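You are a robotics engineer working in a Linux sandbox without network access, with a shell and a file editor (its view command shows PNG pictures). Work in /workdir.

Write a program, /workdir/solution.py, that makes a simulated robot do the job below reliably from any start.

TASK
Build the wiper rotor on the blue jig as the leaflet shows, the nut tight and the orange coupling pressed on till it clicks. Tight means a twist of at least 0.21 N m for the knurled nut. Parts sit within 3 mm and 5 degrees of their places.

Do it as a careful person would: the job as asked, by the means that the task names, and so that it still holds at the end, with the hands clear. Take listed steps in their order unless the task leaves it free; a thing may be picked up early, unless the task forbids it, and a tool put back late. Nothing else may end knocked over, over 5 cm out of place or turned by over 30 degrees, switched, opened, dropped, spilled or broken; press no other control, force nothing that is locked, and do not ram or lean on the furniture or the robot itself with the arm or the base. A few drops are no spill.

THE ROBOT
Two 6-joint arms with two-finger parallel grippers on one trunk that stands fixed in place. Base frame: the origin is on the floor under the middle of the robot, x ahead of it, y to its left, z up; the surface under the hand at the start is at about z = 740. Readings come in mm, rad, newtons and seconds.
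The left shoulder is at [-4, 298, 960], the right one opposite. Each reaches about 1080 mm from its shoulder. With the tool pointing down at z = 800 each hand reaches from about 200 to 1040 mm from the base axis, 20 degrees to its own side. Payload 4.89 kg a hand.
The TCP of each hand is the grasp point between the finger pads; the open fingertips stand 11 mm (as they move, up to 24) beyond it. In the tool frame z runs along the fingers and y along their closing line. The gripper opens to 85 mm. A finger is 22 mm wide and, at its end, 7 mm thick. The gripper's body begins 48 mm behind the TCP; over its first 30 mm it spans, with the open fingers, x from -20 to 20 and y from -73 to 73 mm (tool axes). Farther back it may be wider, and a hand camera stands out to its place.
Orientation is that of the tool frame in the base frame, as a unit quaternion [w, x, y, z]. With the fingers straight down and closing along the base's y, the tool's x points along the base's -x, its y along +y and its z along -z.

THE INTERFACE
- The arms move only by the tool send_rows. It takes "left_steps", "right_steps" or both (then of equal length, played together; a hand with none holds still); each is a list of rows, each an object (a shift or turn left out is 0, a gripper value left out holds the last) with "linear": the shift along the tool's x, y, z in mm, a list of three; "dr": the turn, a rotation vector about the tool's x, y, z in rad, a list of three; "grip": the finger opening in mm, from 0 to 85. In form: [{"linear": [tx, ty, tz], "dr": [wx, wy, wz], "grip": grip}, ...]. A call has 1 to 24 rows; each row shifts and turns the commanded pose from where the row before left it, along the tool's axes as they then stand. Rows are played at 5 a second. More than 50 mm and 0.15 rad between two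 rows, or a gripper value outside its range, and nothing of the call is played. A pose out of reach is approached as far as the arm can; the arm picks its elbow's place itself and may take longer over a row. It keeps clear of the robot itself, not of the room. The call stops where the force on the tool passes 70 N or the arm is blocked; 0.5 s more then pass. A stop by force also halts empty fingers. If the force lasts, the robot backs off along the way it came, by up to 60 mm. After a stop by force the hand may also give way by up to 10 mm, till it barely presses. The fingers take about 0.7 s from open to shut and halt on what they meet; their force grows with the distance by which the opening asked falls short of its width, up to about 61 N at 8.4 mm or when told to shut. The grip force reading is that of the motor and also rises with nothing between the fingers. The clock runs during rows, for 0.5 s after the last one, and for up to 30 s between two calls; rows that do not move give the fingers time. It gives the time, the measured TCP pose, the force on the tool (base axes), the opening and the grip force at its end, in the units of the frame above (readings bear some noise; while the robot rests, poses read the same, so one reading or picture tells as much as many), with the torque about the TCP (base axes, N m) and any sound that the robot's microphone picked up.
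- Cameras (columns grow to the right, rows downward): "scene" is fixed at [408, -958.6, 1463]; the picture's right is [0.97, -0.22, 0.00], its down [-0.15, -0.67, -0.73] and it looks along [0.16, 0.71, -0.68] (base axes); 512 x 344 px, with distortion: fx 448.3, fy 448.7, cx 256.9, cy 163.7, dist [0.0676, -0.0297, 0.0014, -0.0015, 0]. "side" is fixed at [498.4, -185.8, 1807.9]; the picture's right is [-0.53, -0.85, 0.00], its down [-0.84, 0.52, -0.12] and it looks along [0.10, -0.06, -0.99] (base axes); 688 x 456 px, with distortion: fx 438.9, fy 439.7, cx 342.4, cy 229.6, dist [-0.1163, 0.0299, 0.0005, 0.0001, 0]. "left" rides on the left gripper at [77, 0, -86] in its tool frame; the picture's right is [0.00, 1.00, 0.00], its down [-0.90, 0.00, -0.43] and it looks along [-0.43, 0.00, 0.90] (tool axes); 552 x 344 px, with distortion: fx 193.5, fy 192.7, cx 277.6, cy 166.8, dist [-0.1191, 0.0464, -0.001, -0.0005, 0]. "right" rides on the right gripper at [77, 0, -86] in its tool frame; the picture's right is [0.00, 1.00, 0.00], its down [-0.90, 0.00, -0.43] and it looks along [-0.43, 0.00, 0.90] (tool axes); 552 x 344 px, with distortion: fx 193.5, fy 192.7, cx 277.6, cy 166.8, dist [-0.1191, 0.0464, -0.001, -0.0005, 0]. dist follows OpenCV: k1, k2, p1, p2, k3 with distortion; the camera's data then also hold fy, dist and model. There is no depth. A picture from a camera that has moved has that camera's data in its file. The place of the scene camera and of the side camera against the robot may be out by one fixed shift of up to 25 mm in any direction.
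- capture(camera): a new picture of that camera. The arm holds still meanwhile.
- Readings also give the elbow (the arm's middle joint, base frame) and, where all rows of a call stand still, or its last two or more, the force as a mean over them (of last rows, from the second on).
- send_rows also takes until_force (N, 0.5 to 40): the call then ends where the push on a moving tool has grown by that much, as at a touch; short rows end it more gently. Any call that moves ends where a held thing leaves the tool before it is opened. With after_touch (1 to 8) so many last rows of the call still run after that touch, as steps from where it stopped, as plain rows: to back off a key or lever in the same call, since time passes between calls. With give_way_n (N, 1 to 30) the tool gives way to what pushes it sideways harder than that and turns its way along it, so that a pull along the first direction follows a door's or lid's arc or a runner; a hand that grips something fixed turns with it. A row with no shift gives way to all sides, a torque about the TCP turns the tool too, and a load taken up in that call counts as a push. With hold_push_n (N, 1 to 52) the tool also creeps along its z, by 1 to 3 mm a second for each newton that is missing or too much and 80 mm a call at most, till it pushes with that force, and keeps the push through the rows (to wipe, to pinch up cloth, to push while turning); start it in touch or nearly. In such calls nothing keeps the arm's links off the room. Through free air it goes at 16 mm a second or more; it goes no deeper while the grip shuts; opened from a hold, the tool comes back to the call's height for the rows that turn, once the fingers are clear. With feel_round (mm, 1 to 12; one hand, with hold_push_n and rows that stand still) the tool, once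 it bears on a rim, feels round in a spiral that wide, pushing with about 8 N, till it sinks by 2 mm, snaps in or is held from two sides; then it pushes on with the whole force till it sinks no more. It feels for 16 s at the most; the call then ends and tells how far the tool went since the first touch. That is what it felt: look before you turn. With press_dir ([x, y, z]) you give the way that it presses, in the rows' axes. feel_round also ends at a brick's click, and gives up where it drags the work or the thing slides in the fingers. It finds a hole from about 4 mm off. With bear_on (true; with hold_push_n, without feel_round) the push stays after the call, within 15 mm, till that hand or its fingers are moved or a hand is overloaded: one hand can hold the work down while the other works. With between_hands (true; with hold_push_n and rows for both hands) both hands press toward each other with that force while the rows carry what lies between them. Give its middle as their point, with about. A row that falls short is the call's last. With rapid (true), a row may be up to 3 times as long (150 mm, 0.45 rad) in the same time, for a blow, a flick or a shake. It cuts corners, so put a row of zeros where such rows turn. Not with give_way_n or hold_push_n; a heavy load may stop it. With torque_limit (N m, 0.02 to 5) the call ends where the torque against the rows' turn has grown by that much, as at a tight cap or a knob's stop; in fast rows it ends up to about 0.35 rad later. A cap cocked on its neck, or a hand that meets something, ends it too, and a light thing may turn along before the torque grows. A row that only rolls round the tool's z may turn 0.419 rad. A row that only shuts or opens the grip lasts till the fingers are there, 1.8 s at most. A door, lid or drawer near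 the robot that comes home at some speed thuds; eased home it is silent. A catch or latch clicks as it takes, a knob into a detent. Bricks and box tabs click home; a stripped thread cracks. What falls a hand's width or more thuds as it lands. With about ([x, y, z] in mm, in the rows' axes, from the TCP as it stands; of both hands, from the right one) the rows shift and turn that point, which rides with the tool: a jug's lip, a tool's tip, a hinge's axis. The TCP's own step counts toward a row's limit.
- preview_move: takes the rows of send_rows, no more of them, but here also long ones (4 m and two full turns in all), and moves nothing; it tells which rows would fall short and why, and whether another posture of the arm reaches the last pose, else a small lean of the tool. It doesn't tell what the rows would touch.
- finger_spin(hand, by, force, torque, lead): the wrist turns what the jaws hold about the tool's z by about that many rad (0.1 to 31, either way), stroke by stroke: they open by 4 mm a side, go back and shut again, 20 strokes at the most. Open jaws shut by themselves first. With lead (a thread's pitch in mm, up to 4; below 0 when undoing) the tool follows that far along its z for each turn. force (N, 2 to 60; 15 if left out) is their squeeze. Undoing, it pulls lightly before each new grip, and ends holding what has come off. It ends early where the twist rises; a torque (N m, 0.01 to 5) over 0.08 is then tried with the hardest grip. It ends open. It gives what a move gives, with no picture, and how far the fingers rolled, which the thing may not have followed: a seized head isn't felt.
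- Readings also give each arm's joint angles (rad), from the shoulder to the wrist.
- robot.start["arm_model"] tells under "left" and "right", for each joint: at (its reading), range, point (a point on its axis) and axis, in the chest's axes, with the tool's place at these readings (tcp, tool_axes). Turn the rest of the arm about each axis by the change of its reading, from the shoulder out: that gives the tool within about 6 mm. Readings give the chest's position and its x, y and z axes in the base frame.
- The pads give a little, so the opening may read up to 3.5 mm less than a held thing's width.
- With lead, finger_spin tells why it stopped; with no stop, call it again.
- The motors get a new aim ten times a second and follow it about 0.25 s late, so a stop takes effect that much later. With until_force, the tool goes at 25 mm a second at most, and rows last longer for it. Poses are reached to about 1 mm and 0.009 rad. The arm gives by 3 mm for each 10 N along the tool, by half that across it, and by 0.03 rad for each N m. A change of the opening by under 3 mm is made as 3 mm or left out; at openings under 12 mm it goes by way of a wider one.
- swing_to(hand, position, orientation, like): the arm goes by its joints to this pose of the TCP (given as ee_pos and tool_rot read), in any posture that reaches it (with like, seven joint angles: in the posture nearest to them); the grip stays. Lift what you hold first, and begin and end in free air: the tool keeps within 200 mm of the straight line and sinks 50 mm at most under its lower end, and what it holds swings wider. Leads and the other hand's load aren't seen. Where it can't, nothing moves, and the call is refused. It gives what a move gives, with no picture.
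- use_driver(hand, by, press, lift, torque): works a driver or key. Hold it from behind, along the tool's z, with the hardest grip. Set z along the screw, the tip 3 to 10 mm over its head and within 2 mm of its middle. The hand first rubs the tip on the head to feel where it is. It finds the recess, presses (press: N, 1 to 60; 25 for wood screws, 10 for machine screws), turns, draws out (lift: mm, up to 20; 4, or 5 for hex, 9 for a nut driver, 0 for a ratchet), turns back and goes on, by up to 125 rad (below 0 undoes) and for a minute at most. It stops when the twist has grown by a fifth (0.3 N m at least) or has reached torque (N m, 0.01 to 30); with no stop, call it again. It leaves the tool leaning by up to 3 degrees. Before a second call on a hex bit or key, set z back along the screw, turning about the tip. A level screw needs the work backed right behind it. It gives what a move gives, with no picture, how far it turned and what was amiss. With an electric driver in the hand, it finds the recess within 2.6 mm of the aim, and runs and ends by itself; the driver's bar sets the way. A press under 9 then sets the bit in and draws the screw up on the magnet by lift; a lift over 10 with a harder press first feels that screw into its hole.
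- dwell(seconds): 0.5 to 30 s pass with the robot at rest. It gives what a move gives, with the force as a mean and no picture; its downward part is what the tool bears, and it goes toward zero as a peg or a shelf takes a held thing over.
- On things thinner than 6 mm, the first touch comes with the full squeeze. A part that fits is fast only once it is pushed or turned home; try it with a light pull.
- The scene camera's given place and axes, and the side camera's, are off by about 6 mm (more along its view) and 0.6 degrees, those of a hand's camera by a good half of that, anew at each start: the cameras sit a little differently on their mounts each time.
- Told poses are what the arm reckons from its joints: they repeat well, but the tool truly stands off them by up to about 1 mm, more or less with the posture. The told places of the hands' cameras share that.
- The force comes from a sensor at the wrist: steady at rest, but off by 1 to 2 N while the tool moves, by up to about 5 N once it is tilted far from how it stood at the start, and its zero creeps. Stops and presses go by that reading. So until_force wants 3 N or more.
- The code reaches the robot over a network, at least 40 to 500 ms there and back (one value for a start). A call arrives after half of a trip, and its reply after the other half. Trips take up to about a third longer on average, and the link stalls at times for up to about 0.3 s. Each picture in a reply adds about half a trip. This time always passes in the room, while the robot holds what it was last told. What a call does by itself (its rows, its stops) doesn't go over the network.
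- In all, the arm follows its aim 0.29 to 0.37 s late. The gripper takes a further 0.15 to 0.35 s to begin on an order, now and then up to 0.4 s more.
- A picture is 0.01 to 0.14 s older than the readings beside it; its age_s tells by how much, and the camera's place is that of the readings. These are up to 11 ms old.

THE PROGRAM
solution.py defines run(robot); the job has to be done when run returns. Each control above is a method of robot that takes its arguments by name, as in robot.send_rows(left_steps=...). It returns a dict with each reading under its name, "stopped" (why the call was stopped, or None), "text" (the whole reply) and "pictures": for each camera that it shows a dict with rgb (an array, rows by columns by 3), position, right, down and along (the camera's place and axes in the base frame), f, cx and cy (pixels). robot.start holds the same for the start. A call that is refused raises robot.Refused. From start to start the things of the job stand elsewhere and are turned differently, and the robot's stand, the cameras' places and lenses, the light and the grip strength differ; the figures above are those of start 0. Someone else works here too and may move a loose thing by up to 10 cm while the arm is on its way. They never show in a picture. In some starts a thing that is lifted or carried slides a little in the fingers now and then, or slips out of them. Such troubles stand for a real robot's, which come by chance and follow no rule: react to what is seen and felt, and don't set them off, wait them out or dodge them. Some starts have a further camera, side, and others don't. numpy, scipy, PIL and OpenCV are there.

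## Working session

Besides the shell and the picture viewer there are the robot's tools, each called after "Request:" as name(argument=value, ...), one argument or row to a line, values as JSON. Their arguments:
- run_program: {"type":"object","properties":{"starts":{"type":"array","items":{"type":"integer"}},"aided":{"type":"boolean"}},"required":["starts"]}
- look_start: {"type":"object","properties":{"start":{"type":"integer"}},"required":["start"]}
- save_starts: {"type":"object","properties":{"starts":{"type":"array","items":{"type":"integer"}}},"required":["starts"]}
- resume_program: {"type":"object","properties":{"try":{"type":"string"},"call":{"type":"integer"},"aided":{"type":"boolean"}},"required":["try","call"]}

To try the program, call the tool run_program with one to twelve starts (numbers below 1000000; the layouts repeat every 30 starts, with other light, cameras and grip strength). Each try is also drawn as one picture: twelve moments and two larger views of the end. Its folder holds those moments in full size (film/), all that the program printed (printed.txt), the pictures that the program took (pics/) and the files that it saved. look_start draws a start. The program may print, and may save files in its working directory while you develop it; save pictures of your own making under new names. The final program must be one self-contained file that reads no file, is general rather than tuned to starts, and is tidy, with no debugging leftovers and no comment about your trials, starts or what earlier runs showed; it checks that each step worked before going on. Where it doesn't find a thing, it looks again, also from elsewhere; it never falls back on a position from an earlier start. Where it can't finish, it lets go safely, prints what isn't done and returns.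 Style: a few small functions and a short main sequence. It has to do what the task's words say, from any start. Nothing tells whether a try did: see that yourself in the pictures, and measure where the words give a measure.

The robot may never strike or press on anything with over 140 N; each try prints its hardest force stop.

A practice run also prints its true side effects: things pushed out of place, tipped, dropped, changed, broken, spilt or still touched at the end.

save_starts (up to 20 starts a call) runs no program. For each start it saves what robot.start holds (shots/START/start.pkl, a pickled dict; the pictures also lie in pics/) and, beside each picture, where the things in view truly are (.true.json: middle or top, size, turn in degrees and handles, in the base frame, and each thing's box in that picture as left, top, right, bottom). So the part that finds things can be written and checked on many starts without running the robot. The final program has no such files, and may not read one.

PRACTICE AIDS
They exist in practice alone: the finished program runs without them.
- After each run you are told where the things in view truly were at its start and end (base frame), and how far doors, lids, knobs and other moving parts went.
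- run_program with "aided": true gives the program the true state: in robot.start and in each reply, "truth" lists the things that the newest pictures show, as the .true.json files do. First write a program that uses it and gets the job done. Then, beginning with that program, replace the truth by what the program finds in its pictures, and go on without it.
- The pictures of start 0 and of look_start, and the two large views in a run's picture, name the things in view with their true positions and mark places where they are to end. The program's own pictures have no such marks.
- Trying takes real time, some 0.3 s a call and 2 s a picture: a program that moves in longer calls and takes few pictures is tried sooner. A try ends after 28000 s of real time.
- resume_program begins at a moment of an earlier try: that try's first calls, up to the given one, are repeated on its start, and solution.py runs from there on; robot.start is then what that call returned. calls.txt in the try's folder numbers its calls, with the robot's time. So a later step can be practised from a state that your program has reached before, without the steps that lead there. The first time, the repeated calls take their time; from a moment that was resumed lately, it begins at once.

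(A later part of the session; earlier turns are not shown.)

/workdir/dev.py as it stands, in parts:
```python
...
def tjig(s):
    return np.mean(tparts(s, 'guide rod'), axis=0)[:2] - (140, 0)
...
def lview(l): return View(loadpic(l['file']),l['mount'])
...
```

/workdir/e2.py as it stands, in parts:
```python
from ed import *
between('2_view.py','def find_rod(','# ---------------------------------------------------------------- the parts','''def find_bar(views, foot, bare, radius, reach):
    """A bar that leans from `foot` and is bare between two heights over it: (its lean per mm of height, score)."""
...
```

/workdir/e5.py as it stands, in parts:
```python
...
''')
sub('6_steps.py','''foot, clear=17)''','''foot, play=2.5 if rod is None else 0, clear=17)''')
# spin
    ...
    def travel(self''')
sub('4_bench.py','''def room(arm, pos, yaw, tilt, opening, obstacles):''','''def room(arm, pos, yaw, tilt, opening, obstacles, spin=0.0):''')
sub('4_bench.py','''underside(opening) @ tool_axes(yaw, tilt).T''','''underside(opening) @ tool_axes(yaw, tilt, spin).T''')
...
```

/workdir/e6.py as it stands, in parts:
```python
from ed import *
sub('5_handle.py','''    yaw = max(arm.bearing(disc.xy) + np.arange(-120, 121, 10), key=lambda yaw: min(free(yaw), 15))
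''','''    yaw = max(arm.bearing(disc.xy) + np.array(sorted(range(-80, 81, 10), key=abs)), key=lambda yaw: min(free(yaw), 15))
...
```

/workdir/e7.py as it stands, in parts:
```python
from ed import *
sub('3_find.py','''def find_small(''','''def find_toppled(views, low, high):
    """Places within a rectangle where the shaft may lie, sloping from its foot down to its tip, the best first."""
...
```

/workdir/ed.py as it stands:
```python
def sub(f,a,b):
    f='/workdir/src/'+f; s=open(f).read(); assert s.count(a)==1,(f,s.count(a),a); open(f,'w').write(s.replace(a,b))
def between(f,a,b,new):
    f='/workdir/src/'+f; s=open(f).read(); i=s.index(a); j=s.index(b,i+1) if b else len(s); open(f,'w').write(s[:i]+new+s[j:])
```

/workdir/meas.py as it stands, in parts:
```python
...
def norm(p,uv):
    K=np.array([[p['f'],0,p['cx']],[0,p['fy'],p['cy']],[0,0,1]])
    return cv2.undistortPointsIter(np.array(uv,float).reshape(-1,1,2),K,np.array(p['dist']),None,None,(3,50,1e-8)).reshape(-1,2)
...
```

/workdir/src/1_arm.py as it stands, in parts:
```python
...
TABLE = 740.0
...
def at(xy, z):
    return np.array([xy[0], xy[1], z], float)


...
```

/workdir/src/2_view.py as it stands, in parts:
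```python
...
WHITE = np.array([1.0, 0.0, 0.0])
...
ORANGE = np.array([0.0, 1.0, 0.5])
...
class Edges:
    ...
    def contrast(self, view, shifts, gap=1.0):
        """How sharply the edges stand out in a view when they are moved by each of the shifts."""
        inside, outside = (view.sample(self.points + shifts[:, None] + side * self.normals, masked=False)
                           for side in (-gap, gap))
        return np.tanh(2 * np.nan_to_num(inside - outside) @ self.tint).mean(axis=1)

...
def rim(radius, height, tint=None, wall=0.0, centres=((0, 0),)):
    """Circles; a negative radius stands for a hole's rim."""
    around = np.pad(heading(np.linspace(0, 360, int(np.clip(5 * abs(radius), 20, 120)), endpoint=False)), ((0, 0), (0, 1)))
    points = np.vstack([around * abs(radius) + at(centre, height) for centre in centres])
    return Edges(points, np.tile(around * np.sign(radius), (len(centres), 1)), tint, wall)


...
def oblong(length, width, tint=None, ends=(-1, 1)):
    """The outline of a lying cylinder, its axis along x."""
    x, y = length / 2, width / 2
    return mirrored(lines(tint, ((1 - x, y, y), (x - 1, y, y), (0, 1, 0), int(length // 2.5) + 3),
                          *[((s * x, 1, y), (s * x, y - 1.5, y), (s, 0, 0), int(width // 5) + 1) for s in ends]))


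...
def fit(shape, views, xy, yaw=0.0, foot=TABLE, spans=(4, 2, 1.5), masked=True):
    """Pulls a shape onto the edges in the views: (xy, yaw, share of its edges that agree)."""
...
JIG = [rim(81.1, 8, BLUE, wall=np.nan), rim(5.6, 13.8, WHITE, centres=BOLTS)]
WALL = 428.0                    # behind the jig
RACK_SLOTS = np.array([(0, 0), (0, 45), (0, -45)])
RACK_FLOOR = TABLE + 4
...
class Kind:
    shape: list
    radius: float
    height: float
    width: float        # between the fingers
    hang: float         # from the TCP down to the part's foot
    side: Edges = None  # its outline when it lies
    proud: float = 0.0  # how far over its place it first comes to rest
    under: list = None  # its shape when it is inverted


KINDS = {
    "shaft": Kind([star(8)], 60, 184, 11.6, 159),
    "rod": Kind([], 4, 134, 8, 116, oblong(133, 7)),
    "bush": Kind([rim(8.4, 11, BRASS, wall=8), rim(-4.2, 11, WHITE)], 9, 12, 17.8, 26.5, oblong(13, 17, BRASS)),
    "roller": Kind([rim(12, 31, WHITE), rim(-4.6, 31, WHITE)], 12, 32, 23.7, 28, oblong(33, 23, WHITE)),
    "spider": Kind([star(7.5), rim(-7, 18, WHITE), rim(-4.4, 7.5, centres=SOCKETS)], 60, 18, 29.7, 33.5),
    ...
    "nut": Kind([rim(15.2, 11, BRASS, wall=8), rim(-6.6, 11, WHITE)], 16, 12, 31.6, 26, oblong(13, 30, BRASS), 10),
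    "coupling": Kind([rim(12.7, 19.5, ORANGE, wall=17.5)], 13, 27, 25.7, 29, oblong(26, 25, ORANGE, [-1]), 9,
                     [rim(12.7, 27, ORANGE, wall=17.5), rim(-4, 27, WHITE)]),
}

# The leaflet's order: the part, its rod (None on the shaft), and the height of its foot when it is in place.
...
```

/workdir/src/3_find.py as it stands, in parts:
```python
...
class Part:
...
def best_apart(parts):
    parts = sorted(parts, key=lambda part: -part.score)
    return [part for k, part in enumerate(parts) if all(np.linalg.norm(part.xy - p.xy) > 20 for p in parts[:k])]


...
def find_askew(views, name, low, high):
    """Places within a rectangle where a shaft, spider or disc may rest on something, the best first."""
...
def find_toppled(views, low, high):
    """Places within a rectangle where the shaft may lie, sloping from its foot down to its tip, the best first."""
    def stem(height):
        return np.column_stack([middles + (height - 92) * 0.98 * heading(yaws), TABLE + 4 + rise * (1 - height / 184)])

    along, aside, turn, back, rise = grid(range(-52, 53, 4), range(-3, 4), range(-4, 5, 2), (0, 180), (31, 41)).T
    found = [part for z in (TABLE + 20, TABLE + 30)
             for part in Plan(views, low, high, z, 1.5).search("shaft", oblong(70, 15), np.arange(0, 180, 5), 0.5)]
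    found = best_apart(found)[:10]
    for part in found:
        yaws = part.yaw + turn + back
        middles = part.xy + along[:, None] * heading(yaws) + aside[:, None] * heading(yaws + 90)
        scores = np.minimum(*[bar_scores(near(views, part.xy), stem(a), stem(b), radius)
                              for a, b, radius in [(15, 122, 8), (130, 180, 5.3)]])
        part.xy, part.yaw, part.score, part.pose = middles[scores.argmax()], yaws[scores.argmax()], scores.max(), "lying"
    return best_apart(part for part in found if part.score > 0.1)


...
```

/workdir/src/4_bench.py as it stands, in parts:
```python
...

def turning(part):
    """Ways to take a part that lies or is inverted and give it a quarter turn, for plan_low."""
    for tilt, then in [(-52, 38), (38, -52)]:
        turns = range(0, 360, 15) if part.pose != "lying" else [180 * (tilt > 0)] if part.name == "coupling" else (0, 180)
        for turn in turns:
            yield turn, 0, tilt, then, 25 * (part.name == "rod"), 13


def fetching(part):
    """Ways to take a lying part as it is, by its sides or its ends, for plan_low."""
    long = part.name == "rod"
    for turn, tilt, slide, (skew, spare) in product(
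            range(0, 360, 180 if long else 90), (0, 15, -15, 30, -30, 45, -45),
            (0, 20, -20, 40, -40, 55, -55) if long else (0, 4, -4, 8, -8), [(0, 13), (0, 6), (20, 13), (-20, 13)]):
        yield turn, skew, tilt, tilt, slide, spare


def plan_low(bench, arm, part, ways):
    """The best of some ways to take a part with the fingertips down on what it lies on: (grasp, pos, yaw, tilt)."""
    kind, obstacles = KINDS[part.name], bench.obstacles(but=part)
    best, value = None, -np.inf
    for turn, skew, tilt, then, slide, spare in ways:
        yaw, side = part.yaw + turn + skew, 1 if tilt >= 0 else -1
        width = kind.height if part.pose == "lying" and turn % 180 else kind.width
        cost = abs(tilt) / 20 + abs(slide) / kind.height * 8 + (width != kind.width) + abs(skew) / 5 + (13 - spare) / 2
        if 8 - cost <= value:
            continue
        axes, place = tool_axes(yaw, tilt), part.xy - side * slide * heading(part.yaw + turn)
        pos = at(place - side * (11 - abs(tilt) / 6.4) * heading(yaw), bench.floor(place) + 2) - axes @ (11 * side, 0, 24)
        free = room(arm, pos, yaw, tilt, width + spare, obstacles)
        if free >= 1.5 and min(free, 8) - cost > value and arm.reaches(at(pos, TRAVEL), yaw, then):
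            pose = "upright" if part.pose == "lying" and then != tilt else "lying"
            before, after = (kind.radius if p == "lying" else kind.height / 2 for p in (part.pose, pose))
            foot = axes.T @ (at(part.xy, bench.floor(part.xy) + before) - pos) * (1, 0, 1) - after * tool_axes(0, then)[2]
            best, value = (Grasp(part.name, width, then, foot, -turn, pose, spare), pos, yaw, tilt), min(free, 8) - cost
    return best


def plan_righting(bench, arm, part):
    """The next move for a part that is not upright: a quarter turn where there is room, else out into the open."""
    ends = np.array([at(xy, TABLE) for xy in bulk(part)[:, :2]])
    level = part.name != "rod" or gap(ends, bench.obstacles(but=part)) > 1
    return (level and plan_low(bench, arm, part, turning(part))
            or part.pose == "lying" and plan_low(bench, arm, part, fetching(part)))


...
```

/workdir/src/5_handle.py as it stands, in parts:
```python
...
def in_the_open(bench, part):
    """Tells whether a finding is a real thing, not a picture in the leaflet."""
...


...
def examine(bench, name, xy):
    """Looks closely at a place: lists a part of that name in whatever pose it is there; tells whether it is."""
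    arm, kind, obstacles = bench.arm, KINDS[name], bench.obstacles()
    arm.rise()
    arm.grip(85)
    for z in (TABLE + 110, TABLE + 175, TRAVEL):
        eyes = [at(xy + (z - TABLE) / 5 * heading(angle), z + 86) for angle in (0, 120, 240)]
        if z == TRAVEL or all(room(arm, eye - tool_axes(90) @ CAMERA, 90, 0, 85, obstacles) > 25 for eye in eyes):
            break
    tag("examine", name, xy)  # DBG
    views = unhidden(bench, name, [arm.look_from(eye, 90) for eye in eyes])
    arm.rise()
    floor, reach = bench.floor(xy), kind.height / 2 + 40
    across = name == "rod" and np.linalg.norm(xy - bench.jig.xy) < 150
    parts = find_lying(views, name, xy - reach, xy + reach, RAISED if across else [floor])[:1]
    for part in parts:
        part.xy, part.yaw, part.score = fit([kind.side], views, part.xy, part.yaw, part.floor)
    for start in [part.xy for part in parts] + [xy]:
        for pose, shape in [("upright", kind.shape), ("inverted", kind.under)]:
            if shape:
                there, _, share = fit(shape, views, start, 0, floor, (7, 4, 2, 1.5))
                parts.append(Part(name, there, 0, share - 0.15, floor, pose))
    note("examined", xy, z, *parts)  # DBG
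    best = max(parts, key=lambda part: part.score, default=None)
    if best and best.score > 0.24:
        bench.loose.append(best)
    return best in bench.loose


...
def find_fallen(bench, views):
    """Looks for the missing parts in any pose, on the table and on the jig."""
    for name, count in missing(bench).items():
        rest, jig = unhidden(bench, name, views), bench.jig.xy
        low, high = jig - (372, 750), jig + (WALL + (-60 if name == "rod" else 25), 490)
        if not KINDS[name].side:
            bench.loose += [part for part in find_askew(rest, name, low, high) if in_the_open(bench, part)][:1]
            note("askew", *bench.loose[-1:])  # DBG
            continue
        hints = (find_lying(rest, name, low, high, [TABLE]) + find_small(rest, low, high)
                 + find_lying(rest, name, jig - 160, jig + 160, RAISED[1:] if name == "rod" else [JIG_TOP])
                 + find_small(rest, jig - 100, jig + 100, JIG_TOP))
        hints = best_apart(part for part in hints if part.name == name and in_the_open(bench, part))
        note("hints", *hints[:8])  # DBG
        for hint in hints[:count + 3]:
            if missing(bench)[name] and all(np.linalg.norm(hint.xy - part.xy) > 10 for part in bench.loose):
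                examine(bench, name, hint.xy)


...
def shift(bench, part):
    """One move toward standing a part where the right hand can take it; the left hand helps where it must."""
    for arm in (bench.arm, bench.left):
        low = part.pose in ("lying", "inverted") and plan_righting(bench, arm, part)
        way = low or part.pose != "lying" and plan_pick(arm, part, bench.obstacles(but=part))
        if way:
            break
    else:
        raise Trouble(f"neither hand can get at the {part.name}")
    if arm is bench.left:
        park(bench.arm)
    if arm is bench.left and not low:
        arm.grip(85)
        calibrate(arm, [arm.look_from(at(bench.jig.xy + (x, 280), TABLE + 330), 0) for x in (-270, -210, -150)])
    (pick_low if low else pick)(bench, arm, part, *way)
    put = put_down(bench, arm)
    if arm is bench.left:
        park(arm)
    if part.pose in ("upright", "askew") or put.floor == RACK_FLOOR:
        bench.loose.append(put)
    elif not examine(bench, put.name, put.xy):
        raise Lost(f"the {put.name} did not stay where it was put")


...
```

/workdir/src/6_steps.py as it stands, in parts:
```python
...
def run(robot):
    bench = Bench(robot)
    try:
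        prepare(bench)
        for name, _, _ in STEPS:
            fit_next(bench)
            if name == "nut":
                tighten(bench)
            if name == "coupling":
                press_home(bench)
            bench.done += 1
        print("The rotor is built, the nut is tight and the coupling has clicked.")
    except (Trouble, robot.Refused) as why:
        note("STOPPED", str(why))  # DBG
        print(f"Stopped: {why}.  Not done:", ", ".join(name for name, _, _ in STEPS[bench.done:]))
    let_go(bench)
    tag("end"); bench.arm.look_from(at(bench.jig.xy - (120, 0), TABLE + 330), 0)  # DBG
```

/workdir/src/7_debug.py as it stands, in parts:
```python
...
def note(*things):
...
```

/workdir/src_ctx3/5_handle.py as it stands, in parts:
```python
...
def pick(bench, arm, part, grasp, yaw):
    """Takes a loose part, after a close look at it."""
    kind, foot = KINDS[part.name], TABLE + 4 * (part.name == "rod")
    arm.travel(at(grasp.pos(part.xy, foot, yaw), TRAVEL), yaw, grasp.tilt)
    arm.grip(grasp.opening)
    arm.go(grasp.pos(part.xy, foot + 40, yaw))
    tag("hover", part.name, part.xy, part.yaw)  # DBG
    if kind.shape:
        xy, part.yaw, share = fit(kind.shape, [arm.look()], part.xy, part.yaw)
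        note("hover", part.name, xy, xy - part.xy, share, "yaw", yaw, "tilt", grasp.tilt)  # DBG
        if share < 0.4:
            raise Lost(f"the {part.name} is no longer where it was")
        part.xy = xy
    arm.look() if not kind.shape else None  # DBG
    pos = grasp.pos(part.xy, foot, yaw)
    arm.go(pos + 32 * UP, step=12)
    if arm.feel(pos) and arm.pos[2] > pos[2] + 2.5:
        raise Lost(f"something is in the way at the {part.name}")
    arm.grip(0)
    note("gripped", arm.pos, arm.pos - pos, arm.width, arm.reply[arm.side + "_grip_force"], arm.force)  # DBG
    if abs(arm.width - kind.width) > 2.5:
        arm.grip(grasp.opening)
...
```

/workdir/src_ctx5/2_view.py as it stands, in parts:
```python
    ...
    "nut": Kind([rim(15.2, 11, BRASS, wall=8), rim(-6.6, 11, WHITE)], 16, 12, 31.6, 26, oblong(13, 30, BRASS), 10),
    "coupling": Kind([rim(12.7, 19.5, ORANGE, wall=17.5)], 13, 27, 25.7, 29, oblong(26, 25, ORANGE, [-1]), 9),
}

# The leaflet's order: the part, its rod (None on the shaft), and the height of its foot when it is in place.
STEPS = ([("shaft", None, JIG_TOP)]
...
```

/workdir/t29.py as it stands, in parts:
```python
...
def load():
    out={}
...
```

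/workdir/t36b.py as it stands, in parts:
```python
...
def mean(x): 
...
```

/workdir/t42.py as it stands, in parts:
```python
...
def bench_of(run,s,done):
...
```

View /workdir/v/a.png

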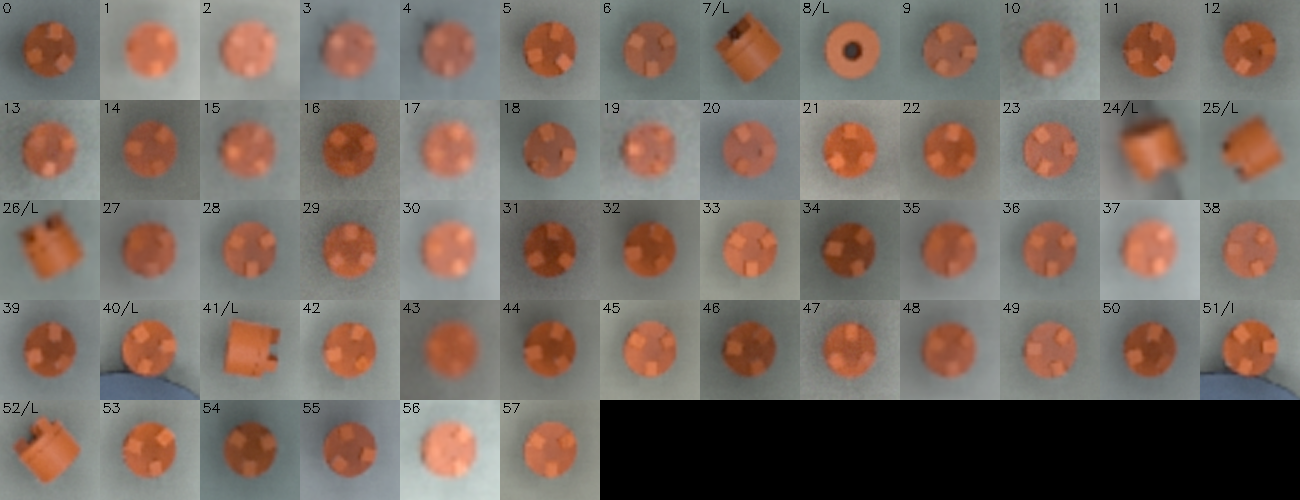

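```bash
cd /workdir && cat > t51.py <<'E'
from t42 import *
import json,glob
for s in range(30):
    T=[t for f in glob.glob(f'shots/{s}/**/*.true.json',recursive=True) for t in (lambda j:j if isinstance(j,list) else j.get('things',[]))(json.load(open(f)))]
    j=tjig(s); seen=set()
    for t in T:
        c=np.array(t['centre']); k=(t['name'],*c)
        if k in seen: continue
        seen.add(k)
        if np.linalg.norm(c[:2]-j)<100 and 'jig' not in t['name']: print(s,t['name'],c,round(np.linalg.norm(c[:2]-j)),t.get('size'))
S=pickle.load(open('coup.pkl','rb'))
print([round(float(np.mean([rim(-4,27,WHITE).contrast(lview(l),at(xy,TABLE)[None],2.5) for l in V])),2) for run,s,call,p,xy,V,sc in S])
for k in (40,51,0,1,43,8):
    run,s,call,p,xy,V,sc=S[k]; V=[lview(l) for l in V]
    print(k,[round(float(fit(KINDS['coupling'].shape,V,xy,0,f,(7,4,2,1.5))[2]),2) for f in (735,740,745,750,755)])
E
python3 t51.py
```

```text
1 thrust bush [ 539. -239.  746.] 94 [18.0, 18.0, 12.0]
1 wiper roller [ 714. -236.  756.] 96 [24.0, 24.0, 32.0]
1 wiper roller [ 617. -294.  756.] 94 [24.0, 24.0, 32.0]
2 wiper roller [ 820. -229.  756.] 97 [24.0, 24.0, 32.0]
3 wiper roller [ 613. -395.  756.] 96 [24.0, 24.0, 32.0]
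6 thrust bush [ 909. -151.  746.] 97 [18.0, 18.0, 12.0]
9 thrust bush [ 767. -198.  746.] 92 [18.0, 18.0, 12.0]
9 thrust bush [ 650. -295.  746.] 98 [18.0, 18.0, 12.0]
11 wiper roller [ 572. -395.  756.] 95 [24.0, 24.0, 32.0]
13 wiper roller [ 634. -116.  756.] 93 [24.0, 24.0, 32.0]
13 thrust bush [ 768. -208.  746.] 93 [18.0, 18.0, 12.0]
21 wiper roller [ 581. -208.  756.] 94 [24.0, 24.0, 32.0]
25 wiper roller [ 634. -280.  756.] 93 [24.0, 24.0, 32.0]
26 thrust bush [ 919. -201.  746.] 94 [18.0, 18.0, 12.0]
27 wiper roller [ 818. -268.  756.] 98 [24.0, 24.0, 32.0]
28 wiper roller [ 707. -249.  756.] 96 [24.0, 24.0, 32.0]
[0.31, 0.24, 0.21, 0.23, 0.21, 0.34, 0.23, -0.28, 0.97, 0.21, 0.26, 0.33, 0.3, 0.24, 0.21, 0.13, 0.39, 0.18, 0.28, 0.14, 0.23, 0.33, 0.27, 0.21, 0.13, -0.08, -0.13, 0.24, 0.25, 0.33, 0.11, 0.44, 0.34, 0.15, 0.24, 0.31, 0.25, 0.13, 0.18, 0.33, 0.29, -0.18, 0.2, 0.17, 0.38, 0.13, 0.22, 0.32, 0.24, 0.17, 0.29, 0.29, -0.22, 0.28, 0.33, 0.29, 0.09, 0.16]
40 [0.35, 0.52, 0.68, 0.61, 0.47]
51 [0.33, 0.54, 0.75, 0.52, 0.48]
0 [0.46, 0.91, 0.89, 0.51, 0.34]
1 [0.63, 0.95, 0.93, 0.67, 0.53]
43 [0.58, 0.64, 0.73, 0.64, 0.49]
8 [0.34, 0.37, 0.57, 0.95, 0.68]
```

```bash
cd /workdir && cat > e8.py <<'E'
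from ed import *
sub('2_view.py','''    under: list = None  # its shape when it is inverted
''','')
sub('2_view.py''','''oblong(26, 25, ORANGE, [-1]), 9,
                     [rim(12.7, 27, ORANGE, wall=17.5), rim(-4, 27, WHITE)]),
}
''','''oblong(26, 25, ORANGE, [-1]), 9),
}
BORE = rim(-4, 27, WHITE)       # of an inverted coupling
''')
sub('5_handle.py','''        for pose, shape in [("upright", kind.shape), ("inverted", kind.under)]:
            if shape:
                there, _, share = fit(shape, views, start, 0, floor, (7, 4, 2, 1.5))
                parts.append(Part(name, there, 0, share - 0.15, floor, pose))
''','''        if kind.shape:
            there, _, share = fit(kind.shape, views, start, 0, floor + 2, (7, 4, 2, 1.5))
            parts.append(Part(name, there, 0, share - 0.15, floor))
            bore = np.mean([BORE.contrast(view, at(there, floor)[None], gap=2.5) for view in views])
            if name == "coupling" and share > 0.3 and bore > 0.7:
                parts.append(Part(name, there, 0, bore, floor, "inverted"))
''')
sub('3_find.py','if part.score > 0.1)','if part.score > 0.5)')
sub('5_handle.py','''            bench.loose += [part for part in find_askew(rest, name, low, high) if in_the_open(bench, part)][:1]
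''','''            parts = find_askew(rest, name, low, high) + (find_toppled(rest, low, high) if name == "shaft" else [])
            bench.loose += best_apart(part for part in parts if in_the_open(bench, part))[:1]
''')
between('4_bench.py','def turning(','def fetching(','''def turning(part):
    """Ways to take a part that lies or is inverted and give it a quarter turn, for plan_low."""
    for tilt, then in [(-52, 38), (38, -52)] + [(15, -75)] * (part.name == "shaft"):
        one_way = [180 * (tilt > 0)] if part.name in ("shaft", "coupling") else (0, 180)
        for turn in one_way if part.pose == "lying" else range(0, 360, 15):
            yield turn, 0, tilt, then, {"rod": 25, "shaft": -15}.get(part.name, 0), 13


''')
sub('4_bench.py','''        width = kind.height if part.pose == "lying" and turn % 180 else kind.width
''','''        width = STEM if part.name == "shaft" else kind.height if part.pose == "lying" and turn % 180 else kind.width
''')
sub('4_bench.py','''(kind.radius if p == "lying" else''','''(min(kind.radius, 22) if p == "lying" else''')
sub('4_bench.py','''            or part.pose == "lying" and plan_low(bench, arm, part, fetching(part)))''','''            or part.pose == "lying" and part.name != "shaft" and plan_low(bench, arm, part, fetching(part)))''')
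sub('4_bench.py','''    level = part.name != "rod" or''','''    level = part.name != "rod" or''')
sub('2_view.py','''WALL = 428.0''','''STEM = 16.0                     # the shaft's width below its thread
WALL = 428.0''')
sub('5_handle.py','''    if part.pose in ("upright", "askew") or put.floor == RACK_FLOOR:''','''    if part.pose in ("upright", "askew") or part.name == "shaft" or put.floor == RACK_FLOOR:''')
sub('6_steps.py','''    except (Trouble, robot.Refused) as why:
        note("STOPPED"''','''    except Exception as why:
        import traceback; note(traceback.format_exc() if not isinstance(why, Trouble) else "")  # DBG
        note("STOPPED"''')
E
python3 e8.py; cat > t52.py <<'E'
from t42 import *
for s,c,yaw in ((145,(620,-297),180),(137,(428,-181),193)):
    b=bench_of(29,s,0); b.loose=[p for p in b.loose if p.name!='shaft']; p=Part('shaft',np.array(c,float),yaw,pose='lying'); b.loose.append(p)
    for arm in (b.arm,b.left):
        print(s,arm.side,plan_righting(b,arm,p),[plan_low(b,arm,p,[w]) is not None for w in turning(p)])
E
python3 t52.py
```

```text
145 right (Grasp(name='shaft', width=16.0, tilt=-52, foot=array([-65.98,  -0.  ,  58.76]), turn=-180, pose='upright', spare=13), array([ 623.83, -297.  ,  767.68]), 360, 38) [False, True, False]
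145 left False [False, False, False]
137 right (Grasp(name='shaft', width=16.0, tilt=-75, foot=array([-76.91,  -0.  ,  26.85]), turn=-180, pose='upright', spare=13), array([ 438.48, -178.58,  768.03]), 373, 15) [False, True, True]
137 left (Grasp(name='shaft', width=16.0, tilt=-75, foot=array([-76.91,  -0.  ,  26.85]), turn=-180, pose='upright', spare=13), array([ 438.48, -178.58,  768.03]), 373, 15) [True, True, True]
```

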